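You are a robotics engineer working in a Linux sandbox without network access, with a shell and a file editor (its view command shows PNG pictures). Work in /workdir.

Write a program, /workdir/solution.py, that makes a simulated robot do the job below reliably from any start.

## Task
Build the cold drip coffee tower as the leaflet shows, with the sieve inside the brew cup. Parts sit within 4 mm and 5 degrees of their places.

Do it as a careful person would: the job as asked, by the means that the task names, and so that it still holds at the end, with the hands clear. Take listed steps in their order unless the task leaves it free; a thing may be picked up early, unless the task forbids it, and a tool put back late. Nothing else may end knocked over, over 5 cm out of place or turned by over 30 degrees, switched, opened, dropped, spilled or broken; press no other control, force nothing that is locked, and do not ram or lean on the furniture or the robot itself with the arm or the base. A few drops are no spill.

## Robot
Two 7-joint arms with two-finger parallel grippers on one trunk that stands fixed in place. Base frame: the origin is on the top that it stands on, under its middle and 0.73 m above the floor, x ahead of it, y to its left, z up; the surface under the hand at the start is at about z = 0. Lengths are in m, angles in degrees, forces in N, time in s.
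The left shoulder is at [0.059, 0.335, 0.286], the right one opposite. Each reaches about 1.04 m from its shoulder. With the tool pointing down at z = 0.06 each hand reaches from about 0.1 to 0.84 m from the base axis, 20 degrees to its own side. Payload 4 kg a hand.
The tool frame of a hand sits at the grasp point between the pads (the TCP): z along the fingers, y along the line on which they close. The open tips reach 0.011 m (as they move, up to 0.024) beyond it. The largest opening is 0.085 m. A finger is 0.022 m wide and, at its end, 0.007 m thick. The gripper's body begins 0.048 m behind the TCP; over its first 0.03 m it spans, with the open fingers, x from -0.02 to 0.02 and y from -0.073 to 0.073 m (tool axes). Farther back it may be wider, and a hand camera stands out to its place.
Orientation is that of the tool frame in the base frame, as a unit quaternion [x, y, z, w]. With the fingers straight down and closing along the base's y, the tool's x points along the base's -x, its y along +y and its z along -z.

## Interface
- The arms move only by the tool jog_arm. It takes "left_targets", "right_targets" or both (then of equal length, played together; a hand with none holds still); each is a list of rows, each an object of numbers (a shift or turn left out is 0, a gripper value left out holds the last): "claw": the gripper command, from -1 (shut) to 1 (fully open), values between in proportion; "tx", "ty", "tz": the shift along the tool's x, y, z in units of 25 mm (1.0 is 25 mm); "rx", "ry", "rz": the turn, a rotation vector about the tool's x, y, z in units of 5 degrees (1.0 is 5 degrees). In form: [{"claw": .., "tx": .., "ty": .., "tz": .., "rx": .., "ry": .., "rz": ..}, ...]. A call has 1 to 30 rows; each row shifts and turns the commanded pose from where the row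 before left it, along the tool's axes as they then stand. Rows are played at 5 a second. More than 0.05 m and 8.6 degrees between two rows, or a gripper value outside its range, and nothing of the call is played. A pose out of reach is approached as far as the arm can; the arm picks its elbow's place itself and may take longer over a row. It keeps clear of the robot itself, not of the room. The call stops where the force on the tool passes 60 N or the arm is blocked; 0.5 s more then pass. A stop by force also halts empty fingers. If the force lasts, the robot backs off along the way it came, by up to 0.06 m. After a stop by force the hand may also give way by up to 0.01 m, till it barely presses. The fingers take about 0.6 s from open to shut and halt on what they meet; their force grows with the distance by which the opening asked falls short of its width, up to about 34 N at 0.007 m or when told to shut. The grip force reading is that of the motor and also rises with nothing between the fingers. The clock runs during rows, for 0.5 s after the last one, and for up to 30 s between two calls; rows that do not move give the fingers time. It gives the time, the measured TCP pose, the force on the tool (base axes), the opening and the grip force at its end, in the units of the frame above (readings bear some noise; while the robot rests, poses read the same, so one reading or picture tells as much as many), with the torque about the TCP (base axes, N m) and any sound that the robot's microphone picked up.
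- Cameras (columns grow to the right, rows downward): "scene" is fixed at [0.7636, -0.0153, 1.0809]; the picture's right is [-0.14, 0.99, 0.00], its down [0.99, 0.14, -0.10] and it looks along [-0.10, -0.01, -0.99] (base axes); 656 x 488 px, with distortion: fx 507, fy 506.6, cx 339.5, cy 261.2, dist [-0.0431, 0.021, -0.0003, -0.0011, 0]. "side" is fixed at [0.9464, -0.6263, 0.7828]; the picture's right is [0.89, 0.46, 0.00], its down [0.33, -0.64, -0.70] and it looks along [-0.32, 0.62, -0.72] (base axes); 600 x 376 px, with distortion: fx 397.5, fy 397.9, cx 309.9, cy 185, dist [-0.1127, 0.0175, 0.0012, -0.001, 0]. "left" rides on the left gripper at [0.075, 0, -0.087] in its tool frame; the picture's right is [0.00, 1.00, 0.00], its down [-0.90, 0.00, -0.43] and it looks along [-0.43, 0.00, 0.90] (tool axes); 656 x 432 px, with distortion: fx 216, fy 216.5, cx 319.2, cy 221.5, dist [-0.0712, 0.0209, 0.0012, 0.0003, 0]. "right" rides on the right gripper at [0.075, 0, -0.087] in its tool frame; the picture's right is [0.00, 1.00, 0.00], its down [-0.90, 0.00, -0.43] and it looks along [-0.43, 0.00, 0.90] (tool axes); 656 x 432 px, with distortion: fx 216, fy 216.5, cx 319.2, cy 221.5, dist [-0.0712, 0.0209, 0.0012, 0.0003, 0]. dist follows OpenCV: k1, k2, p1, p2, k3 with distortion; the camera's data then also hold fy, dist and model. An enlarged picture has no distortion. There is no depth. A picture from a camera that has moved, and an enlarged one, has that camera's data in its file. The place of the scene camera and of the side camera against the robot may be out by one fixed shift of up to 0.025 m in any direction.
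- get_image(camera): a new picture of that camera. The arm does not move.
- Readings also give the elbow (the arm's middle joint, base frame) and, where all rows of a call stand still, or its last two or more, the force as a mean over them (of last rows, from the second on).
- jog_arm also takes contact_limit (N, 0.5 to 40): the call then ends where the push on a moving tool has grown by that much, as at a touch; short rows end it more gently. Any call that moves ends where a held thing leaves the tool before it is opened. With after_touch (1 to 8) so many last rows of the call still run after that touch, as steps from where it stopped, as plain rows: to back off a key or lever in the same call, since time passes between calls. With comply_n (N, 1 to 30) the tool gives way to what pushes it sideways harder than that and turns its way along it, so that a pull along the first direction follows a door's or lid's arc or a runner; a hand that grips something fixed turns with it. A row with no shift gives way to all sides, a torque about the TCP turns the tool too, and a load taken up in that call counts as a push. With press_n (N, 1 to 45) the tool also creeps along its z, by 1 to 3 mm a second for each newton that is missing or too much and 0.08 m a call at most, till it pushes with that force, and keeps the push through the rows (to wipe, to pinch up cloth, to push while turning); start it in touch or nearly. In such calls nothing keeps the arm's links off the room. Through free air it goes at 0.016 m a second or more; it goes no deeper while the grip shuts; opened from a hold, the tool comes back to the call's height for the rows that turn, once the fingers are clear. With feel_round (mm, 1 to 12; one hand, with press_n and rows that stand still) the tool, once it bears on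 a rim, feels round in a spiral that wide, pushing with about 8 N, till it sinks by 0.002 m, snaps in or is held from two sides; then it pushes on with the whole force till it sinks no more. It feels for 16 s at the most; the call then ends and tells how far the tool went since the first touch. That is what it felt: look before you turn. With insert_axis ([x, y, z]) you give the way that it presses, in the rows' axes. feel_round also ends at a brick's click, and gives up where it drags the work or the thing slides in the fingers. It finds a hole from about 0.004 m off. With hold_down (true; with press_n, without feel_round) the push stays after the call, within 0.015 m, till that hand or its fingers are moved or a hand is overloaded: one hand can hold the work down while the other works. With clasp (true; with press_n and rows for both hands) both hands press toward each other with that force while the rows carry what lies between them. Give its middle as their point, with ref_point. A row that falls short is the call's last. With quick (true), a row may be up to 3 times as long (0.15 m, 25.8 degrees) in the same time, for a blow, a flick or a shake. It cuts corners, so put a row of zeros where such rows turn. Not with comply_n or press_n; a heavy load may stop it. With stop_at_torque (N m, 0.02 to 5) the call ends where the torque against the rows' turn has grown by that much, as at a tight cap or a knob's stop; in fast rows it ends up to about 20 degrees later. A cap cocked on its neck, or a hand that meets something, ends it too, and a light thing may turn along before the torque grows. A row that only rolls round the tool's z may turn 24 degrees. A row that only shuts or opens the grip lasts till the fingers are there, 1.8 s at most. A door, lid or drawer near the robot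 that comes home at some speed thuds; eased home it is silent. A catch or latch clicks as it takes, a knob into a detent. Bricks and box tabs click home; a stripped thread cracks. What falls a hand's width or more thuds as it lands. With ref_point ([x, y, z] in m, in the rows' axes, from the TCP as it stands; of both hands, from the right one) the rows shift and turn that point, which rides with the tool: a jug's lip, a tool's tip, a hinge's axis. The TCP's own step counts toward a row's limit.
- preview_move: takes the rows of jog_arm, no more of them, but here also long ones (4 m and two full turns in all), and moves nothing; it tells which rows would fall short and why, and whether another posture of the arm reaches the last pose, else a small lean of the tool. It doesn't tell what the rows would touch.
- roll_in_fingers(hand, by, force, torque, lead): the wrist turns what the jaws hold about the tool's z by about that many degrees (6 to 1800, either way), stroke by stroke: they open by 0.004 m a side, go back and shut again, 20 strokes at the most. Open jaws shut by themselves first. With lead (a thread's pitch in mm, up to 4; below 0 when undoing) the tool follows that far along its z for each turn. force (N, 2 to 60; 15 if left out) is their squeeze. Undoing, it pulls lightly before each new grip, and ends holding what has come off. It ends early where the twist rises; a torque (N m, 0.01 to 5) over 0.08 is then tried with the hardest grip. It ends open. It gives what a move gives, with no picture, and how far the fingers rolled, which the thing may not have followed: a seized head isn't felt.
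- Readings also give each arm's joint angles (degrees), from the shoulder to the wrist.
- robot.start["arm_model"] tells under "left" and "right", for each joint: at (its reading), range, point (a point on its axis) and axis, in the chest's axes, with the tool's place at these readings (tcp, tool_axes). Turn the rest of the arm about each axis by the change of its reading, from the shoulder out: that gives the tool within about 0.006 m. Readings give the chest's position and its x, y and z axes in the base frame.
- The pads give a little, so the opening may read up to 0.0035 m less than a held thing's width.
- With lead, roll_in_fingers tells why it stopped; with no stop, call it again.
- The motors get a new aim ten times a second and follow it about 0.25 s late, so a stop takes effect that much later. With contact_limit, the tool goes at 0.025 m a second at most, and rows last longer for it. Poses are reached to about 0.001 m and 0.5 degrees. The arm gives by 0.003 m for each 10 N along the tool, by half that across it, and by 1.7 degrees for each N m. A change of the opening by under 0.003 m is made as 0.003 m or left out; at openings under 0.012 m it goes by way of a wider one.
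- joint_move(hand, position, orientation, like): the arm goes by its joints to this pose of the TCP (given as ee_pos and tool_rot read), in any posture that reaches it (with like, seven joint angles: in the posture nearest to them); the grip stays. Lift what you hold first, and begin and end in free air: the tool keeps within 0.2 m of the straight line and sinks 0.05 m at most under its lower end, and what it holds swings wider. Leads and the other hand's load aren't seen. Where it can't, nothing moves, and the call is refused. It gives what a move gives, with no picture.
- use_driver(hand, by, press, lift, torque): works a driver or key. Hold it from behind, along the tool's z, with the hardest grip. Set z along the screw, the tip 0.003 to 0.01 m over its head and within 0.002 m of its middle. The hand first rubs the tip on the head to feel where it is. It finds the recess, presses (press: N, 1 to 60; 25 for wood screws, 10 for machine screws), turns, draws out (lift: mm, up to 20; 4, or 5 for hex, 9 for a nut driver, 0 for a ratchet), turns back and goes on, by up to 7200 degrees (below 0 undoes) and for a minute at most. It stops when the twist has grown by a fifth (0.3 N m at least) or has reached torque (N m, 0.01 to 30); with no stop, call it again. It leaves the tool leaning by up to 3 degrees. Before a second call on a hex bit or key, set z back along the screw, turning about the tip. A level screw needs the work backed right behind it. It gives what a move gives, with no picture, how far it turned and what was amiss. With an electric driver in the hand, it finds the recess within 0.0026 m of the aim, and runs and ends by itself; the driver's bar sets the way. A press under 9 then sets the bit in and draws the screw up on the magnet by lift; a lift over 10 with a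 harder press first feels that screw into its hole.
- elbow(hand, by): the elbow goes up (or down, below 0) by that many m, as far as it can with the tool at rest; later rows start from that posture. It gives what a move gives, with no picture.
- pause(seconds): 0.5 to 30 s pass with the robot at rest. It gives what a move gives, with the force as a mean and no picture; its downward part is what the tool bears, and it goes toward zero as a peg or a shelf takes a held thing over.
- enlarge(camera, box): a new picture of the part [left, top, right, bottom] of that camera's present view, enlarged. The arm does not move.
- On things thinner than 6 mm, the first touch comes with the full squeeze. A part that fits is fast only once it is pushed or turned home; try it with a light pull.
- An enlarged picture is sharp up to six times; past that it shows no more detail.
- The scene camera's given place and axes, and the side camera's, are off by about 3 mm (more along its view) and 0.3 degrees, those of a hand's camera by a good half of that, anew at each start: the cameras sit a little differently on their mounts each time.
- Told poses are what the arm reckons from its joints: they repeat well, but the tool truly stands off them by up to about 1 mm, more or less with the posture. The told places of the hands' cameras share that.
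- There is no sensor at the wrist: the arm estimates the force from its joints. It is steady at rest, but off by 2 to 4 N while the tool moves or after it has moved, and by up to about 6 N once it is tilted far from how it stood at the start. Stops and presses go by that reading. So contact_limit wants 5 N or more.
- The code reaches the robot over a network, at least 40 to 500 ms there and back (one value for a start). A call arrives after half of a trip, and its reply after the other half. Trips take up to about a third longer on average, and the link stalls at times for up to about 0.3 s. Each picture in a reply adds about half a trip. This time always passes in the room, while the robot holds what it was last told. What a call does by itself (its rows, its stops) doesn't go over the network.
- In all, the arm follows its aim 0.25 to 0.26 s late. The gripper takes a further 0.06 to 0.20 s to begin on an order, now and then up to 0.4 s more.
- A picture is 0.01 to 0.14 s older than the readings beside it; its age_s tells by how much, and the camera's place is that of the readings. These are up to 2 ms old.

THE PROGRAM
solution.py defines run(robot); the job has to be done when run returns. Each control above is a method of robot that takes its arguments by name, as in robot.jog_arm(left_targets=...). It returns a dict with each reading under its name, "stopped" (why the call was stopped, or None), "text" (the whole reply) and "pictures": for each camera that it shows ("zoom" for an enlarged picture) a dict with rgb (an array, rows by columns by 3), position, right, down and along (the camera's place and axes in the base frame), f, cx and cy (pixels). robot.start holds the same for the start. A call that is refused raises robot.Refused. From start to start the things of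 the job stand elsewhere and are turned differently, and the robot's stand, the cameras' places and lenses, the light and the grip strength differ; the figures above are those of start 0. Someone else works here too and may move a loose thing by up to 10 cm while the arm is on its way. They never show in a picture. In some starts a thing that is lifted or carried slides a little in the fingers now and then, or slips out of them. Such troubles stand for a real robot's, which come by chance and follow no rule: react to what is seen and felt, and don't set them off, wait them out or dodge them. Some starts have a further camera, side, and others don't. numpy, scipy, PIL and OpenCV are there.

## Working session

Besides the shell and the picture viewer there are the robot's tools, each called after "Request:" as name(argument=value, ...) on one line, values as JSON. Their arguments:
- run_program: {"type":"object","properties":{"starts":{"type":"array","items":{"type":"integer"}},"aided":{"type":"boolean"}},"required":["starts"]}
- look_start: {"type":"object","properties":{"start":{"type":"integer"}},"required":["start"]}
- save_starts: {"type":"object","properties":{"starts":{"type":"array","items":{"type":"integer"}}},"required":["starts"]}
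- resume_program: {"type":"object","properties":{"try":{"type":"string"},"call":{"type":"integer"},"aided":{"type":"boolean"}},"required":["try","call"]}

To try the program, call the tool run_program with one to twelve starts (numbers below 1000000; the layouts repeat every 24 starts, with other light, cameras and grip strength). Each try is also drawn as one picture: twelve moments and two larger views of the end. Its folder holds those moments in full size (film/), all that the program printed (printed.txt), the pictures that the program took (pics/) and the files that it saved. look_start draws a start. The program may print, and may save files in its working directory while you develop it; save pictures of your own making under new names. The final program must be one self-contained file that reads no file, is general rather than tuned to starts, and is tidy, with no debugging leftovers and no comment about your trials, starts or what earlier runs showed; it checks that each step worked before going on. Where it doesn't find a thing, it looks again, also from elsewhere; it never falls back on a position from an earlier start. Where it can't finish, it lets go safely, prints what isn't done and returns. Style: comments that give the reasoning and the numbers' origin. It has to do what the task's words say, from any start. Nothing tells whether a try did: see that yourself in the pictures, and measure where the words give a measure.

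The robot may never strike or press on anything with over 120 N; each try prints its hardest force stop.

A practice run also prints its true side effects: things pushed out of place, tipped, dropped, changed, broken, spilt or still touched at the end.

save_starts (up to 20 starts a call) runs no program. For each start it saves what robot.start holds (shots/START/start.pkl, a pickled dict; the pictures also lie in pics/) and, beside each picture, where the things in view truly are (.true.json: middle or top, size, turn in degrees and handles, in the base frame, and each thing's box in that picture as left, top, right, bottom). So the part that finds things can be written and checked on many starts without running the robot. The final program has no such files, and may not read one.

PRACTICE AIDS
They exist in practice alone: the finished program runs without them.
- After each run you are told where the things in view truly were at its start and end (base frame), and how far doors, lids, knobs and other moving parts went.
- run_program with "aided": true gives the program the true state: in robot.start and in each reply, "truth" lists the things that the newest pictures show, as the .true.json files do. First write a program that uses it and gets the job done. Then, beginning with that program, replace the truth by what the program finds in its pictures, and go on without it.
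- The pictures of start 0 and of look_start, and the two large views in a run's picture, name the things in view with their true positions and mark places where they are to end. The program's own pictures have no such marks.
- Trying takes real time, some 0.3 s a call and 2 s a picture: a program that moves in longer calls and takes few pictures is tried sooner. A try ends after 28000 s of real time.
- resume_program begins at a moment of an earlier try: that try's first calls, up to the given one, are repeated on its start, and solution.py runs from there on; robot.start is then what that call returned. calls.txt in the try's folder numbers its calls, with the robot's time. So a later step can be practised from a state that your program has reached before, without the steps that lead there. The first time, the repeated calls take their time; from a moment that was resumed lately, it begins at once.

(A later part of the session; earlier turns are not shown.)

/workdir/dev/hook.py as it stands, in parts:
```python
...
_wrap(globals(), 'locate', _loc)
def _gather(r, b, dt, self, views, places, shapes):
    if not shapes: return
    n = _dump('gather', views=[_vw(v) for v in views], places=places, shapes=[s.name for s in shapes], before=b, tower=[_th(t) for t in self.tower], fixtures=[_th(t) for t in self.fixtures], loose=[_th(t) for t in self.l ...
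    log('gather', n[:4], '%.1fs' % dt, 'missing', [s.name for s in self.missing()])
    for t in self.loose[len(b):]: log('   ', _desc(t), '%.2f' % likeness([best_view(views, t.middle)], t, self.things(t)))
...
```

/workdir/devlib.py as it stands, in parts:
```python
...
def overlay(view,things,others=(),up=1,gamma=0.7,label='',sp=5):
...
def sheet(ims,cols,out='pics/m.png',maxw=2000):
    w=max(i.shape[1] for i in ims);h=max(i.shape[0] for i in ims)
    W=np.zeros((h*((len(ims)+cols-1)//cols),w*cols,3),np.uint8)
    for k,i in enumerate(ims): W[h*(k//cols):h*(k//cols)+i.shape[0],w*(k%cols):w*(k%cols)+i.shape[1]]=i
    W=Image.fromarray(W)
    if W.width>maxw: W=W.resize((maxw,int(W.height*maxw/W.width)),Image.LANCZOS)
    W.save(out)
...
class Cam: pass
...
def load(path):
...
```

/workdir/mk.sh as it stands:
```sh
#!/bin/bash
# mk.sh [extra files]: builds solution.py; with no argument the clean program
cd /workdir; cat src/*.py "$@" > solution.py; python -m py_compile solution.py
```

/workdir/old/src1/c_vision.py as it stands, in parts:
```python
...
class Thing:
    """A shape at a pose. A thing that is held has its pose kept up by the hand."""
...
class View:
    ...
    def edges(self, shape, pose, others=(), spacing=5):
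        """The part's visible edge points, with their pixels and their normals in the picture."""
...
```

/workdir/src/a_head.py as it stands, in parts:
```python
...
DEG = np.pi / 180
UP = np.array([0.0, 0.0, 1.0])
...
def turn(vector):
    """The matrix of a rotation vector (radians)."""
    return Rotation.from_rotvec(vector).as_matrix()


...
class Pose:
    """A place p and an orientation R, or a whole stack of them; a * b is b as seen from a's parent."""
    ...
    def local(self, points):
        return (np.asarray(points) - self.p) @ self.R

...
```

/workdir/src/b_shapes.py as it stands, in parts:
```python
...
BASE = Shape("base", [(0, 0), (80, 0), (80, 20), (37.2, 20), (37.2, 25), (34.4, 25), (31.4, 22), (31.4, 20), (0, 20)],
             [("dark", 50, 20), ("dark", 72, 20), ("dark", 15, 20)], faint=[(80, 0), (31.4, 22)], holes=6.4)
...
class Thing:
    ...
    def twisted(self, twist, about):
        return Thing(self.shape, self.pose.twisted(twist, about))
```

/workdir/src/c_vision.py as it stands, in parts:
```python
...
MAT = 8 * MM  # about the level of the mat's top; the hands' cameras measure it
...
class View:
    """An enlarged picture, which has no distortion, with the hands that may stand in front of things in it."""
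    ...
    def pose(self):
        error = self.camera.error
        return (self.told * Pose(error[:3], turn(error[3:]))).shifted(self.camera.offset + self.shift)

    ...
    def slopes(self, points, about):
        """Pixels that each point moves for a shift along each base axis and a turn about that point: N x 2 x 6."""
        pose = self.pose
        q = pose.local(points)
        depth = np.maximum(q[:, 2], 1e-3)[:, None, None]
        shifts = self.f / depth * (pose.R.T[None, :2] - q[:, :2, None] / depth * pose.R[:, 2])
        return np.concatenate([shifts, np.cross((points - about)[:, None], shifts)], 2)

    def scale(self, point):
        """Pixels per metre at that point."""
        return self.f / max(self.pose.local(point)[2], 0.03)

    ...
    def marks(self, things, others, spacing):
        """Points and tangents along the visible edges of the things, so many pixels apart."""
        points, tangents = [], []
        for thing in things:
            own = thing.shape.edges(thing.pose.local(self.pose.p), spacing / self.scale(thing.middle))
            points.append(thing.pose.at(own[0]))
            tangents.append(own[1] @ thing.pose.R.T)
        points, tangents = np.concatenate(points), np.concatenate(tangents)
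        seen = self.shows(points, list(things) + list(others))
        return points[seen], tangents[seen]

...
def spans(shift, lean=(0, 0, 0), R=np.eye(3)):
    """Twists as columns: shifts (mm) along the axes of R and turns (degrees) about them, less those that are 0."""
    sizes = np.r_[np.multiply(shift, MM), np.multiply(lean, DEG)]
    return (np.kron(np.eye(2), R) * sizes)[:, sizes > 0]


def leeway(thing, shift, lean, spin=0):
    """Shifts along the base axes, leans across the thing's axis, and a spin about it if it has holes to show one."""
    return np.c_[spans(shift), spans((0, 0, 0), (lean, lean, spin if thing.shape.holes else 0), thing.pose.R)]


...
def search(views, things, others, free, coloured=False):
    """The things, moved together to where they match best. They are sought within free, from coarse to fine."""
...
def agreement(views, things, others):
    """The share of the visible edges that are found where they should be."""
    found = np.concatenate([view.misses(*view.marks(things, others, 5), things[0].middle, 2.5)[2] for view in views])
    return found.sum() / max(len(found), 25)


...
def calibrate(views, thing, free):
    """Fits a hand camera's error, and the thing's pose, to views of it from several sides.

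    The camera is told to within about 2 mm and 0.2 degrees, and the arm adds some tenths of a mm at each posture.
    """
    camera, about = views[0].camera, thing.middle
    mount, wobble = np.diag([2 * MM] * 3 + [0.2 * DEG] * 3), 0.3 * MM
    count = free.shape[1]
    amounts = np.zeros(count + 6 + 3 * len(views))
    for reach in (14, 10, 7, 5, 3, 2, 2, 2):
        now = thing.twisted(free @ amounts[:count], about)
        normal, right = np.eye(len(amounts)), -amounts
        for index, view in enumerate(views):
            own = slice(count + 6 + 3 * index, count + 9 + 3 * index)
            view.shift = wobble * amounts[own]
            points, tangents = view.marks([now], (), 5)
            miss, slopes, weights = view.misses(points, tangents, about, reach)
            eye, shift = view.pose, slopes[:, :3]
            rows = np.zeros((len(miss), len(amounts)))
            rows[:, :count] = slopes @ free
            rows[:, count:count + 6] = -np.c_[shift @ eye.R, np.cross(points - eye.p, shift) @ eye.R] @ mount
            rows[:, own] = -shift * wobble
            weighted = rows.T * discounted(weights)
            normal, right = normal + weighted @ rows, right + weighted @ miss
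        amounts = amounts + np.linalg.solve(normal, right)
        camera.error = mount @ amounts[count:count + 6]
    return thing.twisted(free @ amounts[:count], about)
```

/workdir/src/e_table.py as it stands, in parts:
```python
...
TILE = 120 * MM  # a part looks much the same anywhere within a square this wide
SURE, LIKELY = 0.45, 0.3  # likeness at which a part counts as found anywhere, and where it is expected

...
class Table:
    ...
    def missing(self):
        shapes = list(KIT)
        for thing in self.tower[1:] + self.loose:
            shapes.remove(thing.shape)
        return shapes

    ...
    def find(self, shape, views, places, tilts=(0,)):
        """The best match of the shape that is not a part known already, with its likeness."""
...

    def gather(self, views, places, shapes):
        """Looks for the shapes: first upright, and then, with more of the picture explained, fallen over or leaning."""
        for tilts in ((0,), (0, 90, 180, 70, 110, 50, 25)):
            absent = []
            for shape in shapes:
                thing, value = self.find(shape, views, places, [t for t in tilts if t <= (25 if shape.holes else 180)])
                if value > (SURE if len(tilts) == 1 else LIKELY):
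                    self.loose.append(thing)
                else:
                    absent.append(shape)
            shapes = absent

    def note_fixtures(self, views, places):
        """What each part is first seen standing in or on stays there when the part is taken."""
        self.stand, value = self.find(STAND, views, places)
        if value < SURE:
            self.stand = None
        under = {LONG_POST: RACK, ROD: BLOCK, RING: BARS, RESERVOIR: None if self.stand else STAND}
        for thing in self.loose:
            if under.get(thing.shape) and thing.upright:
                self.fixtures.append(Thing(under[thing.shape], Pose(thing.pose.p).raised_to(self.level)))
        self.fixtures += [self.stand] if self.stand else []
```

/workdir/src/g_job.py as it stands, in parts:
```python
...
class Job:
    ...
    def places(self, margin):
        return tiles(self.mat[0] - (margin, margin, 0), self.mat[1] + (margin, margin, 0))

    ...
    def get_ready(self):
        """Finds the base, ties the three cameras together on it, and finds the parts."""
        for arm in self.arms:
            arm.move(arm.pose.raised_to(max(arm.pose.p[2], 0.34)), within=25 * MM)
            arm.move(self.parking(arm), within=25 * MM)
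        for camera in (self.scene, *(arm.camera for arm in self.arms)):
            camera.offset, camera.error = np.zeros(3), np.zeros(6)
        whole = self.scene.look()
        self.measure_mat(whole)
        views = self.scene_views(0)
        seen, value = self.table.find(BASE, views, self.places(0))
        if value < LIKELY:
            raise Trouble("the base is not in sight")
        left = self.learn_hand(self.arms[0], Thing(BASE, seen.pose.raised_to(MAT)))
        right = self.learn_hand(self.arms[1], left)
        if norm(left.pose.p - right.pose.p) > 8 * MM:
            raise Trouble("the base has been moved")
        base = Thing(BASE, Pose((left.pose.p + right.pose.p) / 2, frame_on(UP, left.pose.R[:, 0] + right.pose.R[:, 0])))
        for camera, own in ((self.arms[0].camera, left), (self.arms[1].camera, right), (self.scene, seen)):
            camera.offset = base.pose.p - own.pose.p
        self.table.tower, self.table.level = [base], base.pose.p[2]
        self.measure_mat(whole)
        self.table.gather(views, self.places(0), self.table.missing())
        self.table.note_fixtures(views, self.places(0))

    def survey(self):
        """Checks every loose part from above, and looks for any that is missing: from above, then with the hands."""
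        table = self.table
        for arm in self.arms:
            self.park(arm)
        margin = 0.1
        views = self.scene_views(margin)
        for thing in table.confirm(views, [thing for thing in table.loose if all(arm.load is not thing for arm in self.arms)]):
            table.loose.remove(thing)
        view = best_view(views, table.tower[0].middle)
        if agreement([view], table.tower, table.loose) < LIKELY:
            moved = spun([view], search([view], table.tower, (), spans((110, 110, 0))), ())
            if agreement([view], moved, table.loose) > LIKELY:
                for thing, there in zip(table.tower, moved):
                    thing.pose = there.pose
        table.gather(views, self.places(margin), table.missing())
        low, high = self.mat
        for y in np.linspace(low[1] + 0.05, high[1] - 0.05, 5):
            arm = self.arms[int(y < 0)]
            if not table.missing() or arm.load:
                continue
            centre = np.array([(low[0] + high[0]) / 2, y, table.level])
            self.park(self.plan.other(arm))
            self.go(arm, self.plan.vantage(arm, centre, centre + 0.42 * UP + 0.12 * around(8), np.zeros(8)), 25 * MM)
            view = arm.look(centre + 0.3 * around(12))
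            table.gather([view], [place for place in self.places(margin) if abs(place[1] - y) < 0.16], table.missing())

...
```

View /workdir/pics/m.png

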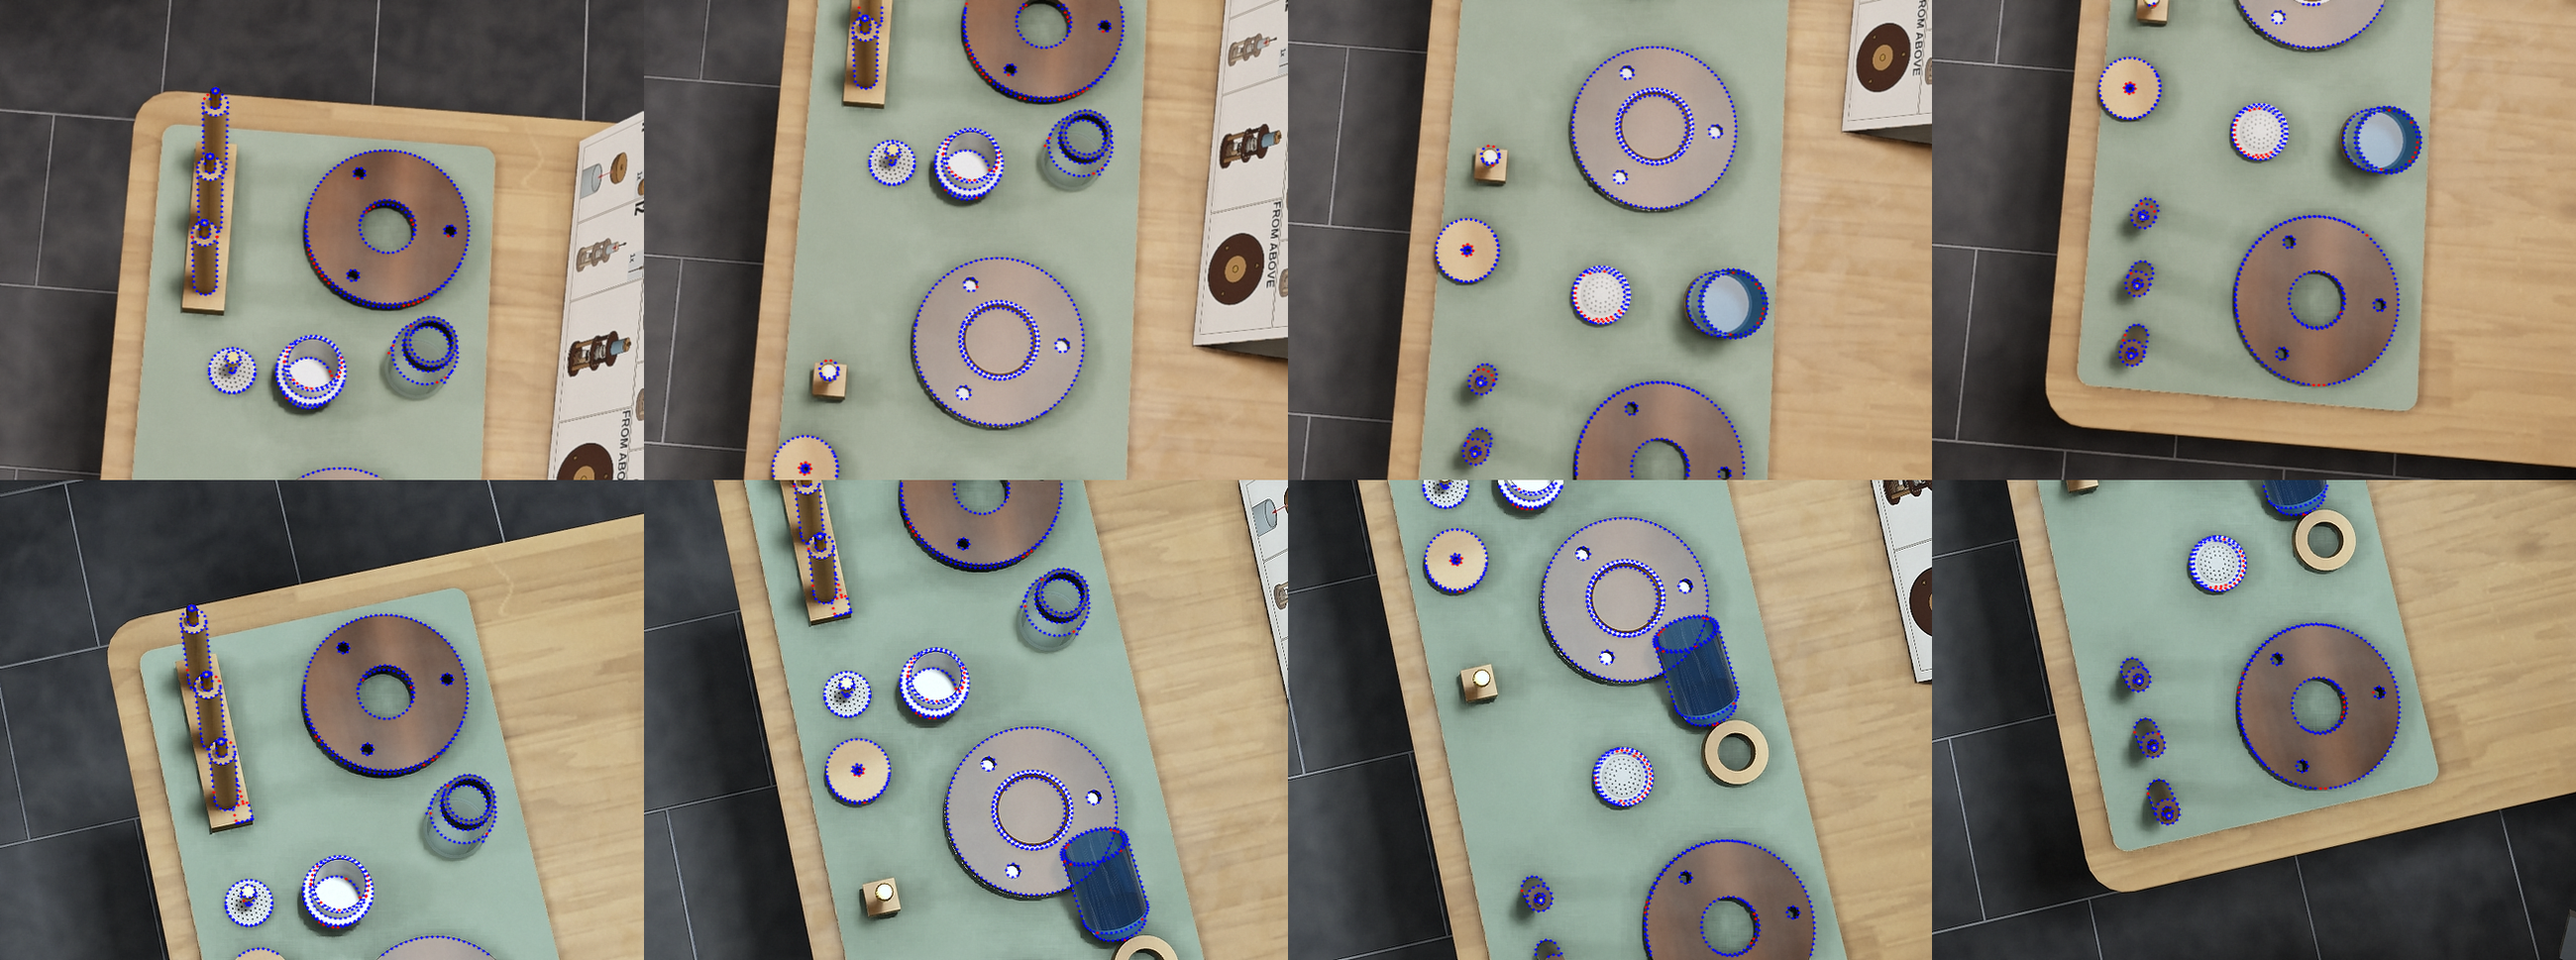

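```bash
cd /workdir; cat >> devlib.py <<'E'
def zoom(run,n,cam):
    p=json.load(open(f'/workdir/runs/{run}/pics/{n:03d}_zoom.json')); p={k:np.array(v) if isinstance(v,list) else v for k,v in p.items()}
    p['rgb']=np.array(Image.open(f'/workdir/runs/{run}/pics/{n:03d}_zoom.png').convert('RGB')); return View(p,cam)
def blank(name='left'):
    c=Cam(); c.name=name; c.error=np.zeros(6); c.offset=np.zeros(3); c.mat=None; return c
E
python - <<'E'
s=open('/workdir/src/c_vision.py').read()
s=s.replace('''    for reach in (14, 10, 7, 5, 3, 2, 2, 2):
        now = thing.twisted(free @ amounts[:count], about)''','''    for step, reach in enumerate((2, 5, 3, 2, 2)):
        now = thing.twisted(free @ amounts[:count], about)''')
s=s.replace('''            eye, shift = view.pose, slopes[:, :3]
''','''            eye, shift = view.pose, slopes[:, :3]
            if step == 0:  # too far out as yet to tell which edge is which, so the match as a whole leads
                miss = shift @ (search([view], [now], (), spans((10, 10, 0)))[0].middle - now.middle)
                weights = np.ones(len(miss))
''')
open('/workdir/src/c_vision.py','w').write(s)
E
cat > t10.py <<'E'
from devlib import *
ims=[]
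for run,y in (('012_start2',-0.025),('012_start28',0.075)):
  z=sorted(int(os.path.basename(f)[:3]) for f in glob.glob(f'runs/{run}/pics/*zoom.png'))
  for ns in (z[-9:-5],z[-4:]):
    c=blank(); vs=[zoom(run,n,c) for n in ns]
    b=Thing(BASE,Pose((0.552,y+0.002,MAT),turn(UP*np.pi)))
    t=time.time(); b=calibrate(vs,b,leeway(b,(5,5,2),0,3))
    print(b.pose.p*1000,c.error[:3]*1000,c.error[3:]/DEG,[round(float(agreement([v],[b],())),2) for v in vs],*[v.shift*1000 for v in vs],'%.1f'%(time.time()-t))
    ims+=[overlay(v,[b]) for v in vs]
sheet(ims,4)
E
python t10.py
```

```text
Traceback (most recent call last):
  File "/workdir/t10.py", line 8, in <module>
    t=time.time(); b=calibrate(vs,b,leeway(b,(5,5,2),0,3))
                     ~~~~~~~~~^^^^^^^^^^^^^^^^^^^^^^^^^^^^
  File "/workdir/src/c_vision.py", line 329, in calibrate
    miss = shift @ (search([view], [now], (), spans((10, 10, 0)))[0].middle - now.middle)
                    ~~~~~~^^^^^^^^^^^^^^^^^^^^^^^^^^^^^^^^^^^^^^^
  File "/workdir/src/c_vision.py", line 257, in search
    templates = [Template(view, things, others, blur, coloured) for view in views]
                 ~~~~~~~~^^^^^^^^^^^^^^^^^^^^^^^^^^^^^^^^^^^^^^
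  File "/workdir/src/c_vision.py", line 202, in __init__
    self.layers = view.layers(shrink)
                  ~~~~~~~~~~~^^^^^^^^
  File "/workdir/src/c_vision.py", line 113, in layers
    maps = np.stack(maps + colour_maps(rgb, self.camera.mat))
                           ~~~~~~~~~~~^^^^^^^^^^^^^^^^^^^^^^
  File "/workdir/src/c_vision.py", line 185, in colour_maps
    red, blue, bright = (here - there for here, there in zip(tints(cv2.GaussianBlur(rgb, (0, 0), 0.6)), tints(mat)))
                                                                                                        ~~~~~^^^^^
  File "/workdir/src/c_vision.py", line 159, in tints
    logs = np.log(rgb + 0.03)
                  ~~~~^~~~~~
TypeError: unsupported operand type(s) for +: 'NoneType' and 'float'
```

View /workdir/pics/m.png

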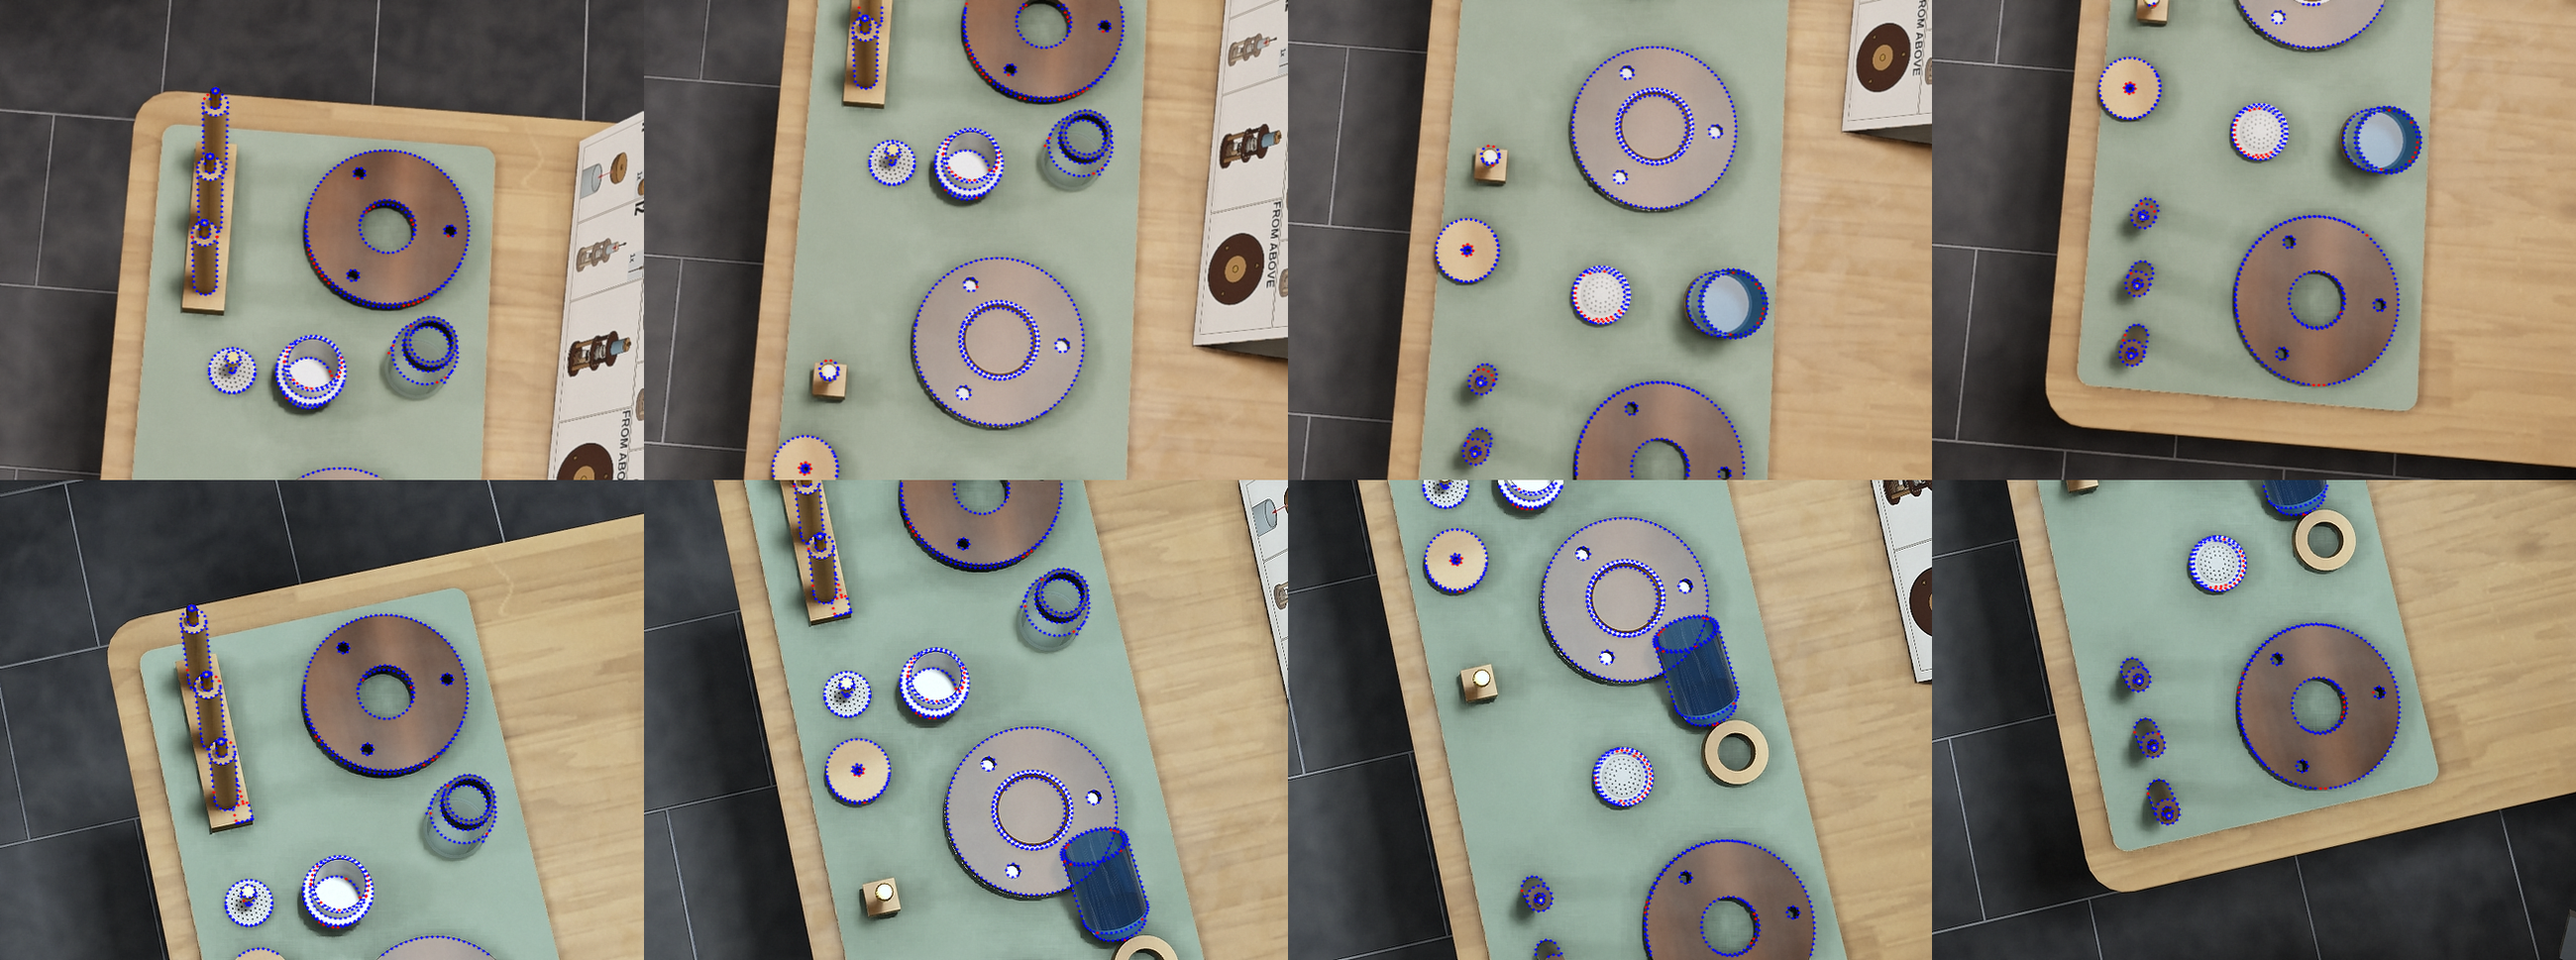

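```bash
cd /workdir; sed -i 's/c.mat=None; return c/c.mat=np.array([.62,.66,.59]); return c/' devlib.py; python t10.py
```

```text
[549.5782 -25.1381   8.9335] [-1.2007 -2.7116 -1.8599] [-0.183  -0.1083 -0.0003] [0.84, 0.94, 0.91, 0.93] [-0.157  -0.197   0.0274] [ 0.0333  0.1014 -0.2339] [-0.0016 -0.0003 -0.0312] [0.1341 0.1036 0.2171] 0.3
[551.7142 -27.5186   7.7514] [ 0.8101 -1.3755 -0.4425] [-0.2502  0.0211 -0.0422] [0.84, 0.9, 0.85, 0.84] [-0.0653 -0.1889  0.2184] [ 0.1469  0.0461 -0.2383] [ 0.0577  0.1014 -0.0449] [-0.1382  0.0577  0.0704] 0.3
[550.0218  74.9801   8.0937] [-0.361  -1.1389 -1.643 ] [-0.1017  0.0041  0.0301] [0.81, 0.87, 0.85, 0.89] [-0.2134  0.087   0.0164] [ 0.2375  0.0628 -0.1803] [-0.0251 -0.1083  0.2079] [ 0.008  -0.0342 -0.0459] 0.3
[549.7392  72.8183   7.2901] [ 2.5643  0.1854 -3.6816] [-0.2601  0.1289 -0.0221] [0.81, 0.87, 0.83, 0.84] [-0.0836  0.1055  0.0074] [ 0.0916 -0.184  -0.0692] [0.0567 0.197  0.0026] [-0.0566 -0.1035  0.0748] 0.3
```

```bash
cd /workdir; python - <<'E'
s=open('/workdir/src/c_vision.py').read()
s=s.replace('''        for thing in things:
            own = thing.shape.edges(thing.pose.local(self.pose.p), spacing / self.scale(thing.middle))''','''        for thing in things:
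            step = min(spacing / self.scale(thing.middle), thing.shape.radius / 4)
            own = thing.shape.edges(thing.pose.local(self.pose.p), step)''').replace('so many pixels apart."""','so many pixels apart, or less on thin ones."""')
open('/workdir/src/c_vision.py','w').write(s)
s=open('/workdir/src/e_table.py').read()
a=s.index('    def gather'); b=s.index('    def note_fixtures')
s=s[:a]+'''    def gather(self, views, places, tilts=(0,)):
        """Looks for the missing parts, tilted as given. A ring cannot stand on its edge."""
        for shape in self.missing():
            thing, value = self.find(shape, views, places, [tilt for tilt in tilts if tilt <= 25 or not shape.holes])
            if value > (SURE if len(tilts) == 1 else LIKELY):
                self.loose.append(thing)

'''+s[b:]
s=s.replace('''SURE, LIKELY =''','''FALLEN = (0, 90, 180, 70, 110, 50, 25)  # the tilts at which a part is sought that does not stand, the likeliest first
SURE, LIKELY =''')
open('/workdir/src/e_table.py','w').write(s)
s=open('/workdir/src/g_job.py').read()
s=s.replace('''        self.table.gather(views, self.places(0), self.table.missing())
        self.table.note_fixtures(views, self.places(0))
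''','''        self.table.gather(views, self.places(0))
        self.table.note_fixtures(views, self.places(0))
        self.table.gather(views, self.places(0), FALLEN)
''').replace('''        table.gather(views, self.places(margin), table.missing())
''','''        table.gather(views, self.places(margin))
        table.gather(views, self.places(margin), FALLEN)
''').replace('''abs(place[1] - y) < 0.16], table.missing())''','''abs(place[1] - y) < 0.16], FALLEN)''')
open('/workdir/src/g_job.py','w').write(s)
s=open('/workdir/dev/hook.py').read()
s=s.replace('''def _gather(r, b, dt, self, views, places, shapes):
    if not shapes: return''','''def _gather(r, b, dt, self, views, places, tilts=(0,)):
    if len(b) + len(self.tower) == 16: return''').replace('shapes=[s.name for s in shapes], ','tilts=tilts, ')
open('/workdir/dev/hook.py','w').write(s)
E
./mk.sh dev/hook.py
```

```text
(no output)
```

Request:
run_program(starts=[2], aided=true)

```text
start 2: the program ran to its end; ended at 686 s after 354 calls; force stops 0; side effects: none; picture: runs/013_start2/film.png
truly, at the start (base frame, m): long post middle [0.695, -0.275, 0.085], turned 90.0 degrees; short post middle [0.695, 0.225, 0.058], turned 90.0 degrees; long post middle [0.695, -0.335, 0.085], turned 90.0 degrees; short post middle [0.695, 0.285, 0.058], turned 90.0 degrees; long post middle [0.695, -0.395, 0.085], turned 90.0 degrees; short post middle [0.695, 0.345, 0.058], turned 90.0 degrees; wooden ring middle [0.525, -0.345, 0.023], turned 90.0 degrees; wooden ring middle [0.525, 0.295, 0.023], turned 90.0 degrees; small carafe middle [0.488, -0.211, 0.049], turned -97.0 degrees; steel brew cup middle [0.59, -0.19, 0.038], turned 90.0 degrees; coffee sieve middle [0.663, -0.195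, 0.03], turned 110.0 degrees; white drip dish middle [0.59, 0.14, 0.019], turned 90.0 degrees; blue water reservoir middle [0.48, 0.14, 0.061], turned 90.0 degrees; reservoir lid middle [0.721, 0.108, 0.018], turned 110.0 degrees; brass valve rod middle [0.704, 0.026, 0.057], turned 90.0 degrees; coffee tower leaflet middle [0.253, -0.243, 0.133], turned 87.0 degrees
truly, at the end (base frame, m): long post middle [0.58, 0.027, 0.09], turned 124.0 degrees; short post middle [0.695, 0.225, 0.058], turned 90.0 degrees; long post middle [0.58, -0.077, 0.09], turned 90.0 degrees; short post middle [0.695, 0.285, 0.058], turned 90.0 degrees; long post middle [0.49, -0.026, 0.09], turned 135.0 degrees; short post middle [0.695, 0.345, 0.058], turned 90.0 degrees; wooden ring middle [0.55, -0.026, 0.148], turned 90.0 degrees; wooden ring middle [0.525, 0.295, 0.023], turned 90.0 degrees; small carafe middle [0.55, -0.025, 0.069], turned -88.0 degrees; steel brew cup middle [0.55, -0.025, 0.15], turned 105.0 degrees; coffee sieve middle [0.55, -0.026, 0.146], turned 125.0 degrees; white drip dish middle [0.59, 0.14, 0.019], turned 90.0 degrees; blue water reservoir middle [0.48, 0.14, 0.061], turned 90.0 degrees; reservoir lid middle [0.721, 0.108, 0.018], turned 110.0 degrees; brass valve rod middle [0.704, 0.026, 0.057], turned 90.0 degrees; coffee tower leaflet middle [0.253, -0.243, 0.133], turned 87.0 degrees
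Trouble: the sieve does not sit right.
Trouble: there is no way to take the sieve.
Trouble: there is no way to take the sieve.
Trouble: there is no way to take the sieve.
Trouble: there is no way to take the sieve.
Trouble: there is no way to take the sieve.
Trouble: there is no way to take the sieve.
Trouble: there is no way to take the sieve.
Not in place: sieve, dish, short post, short post, short post, ring, reservoir, lid, rod.
```

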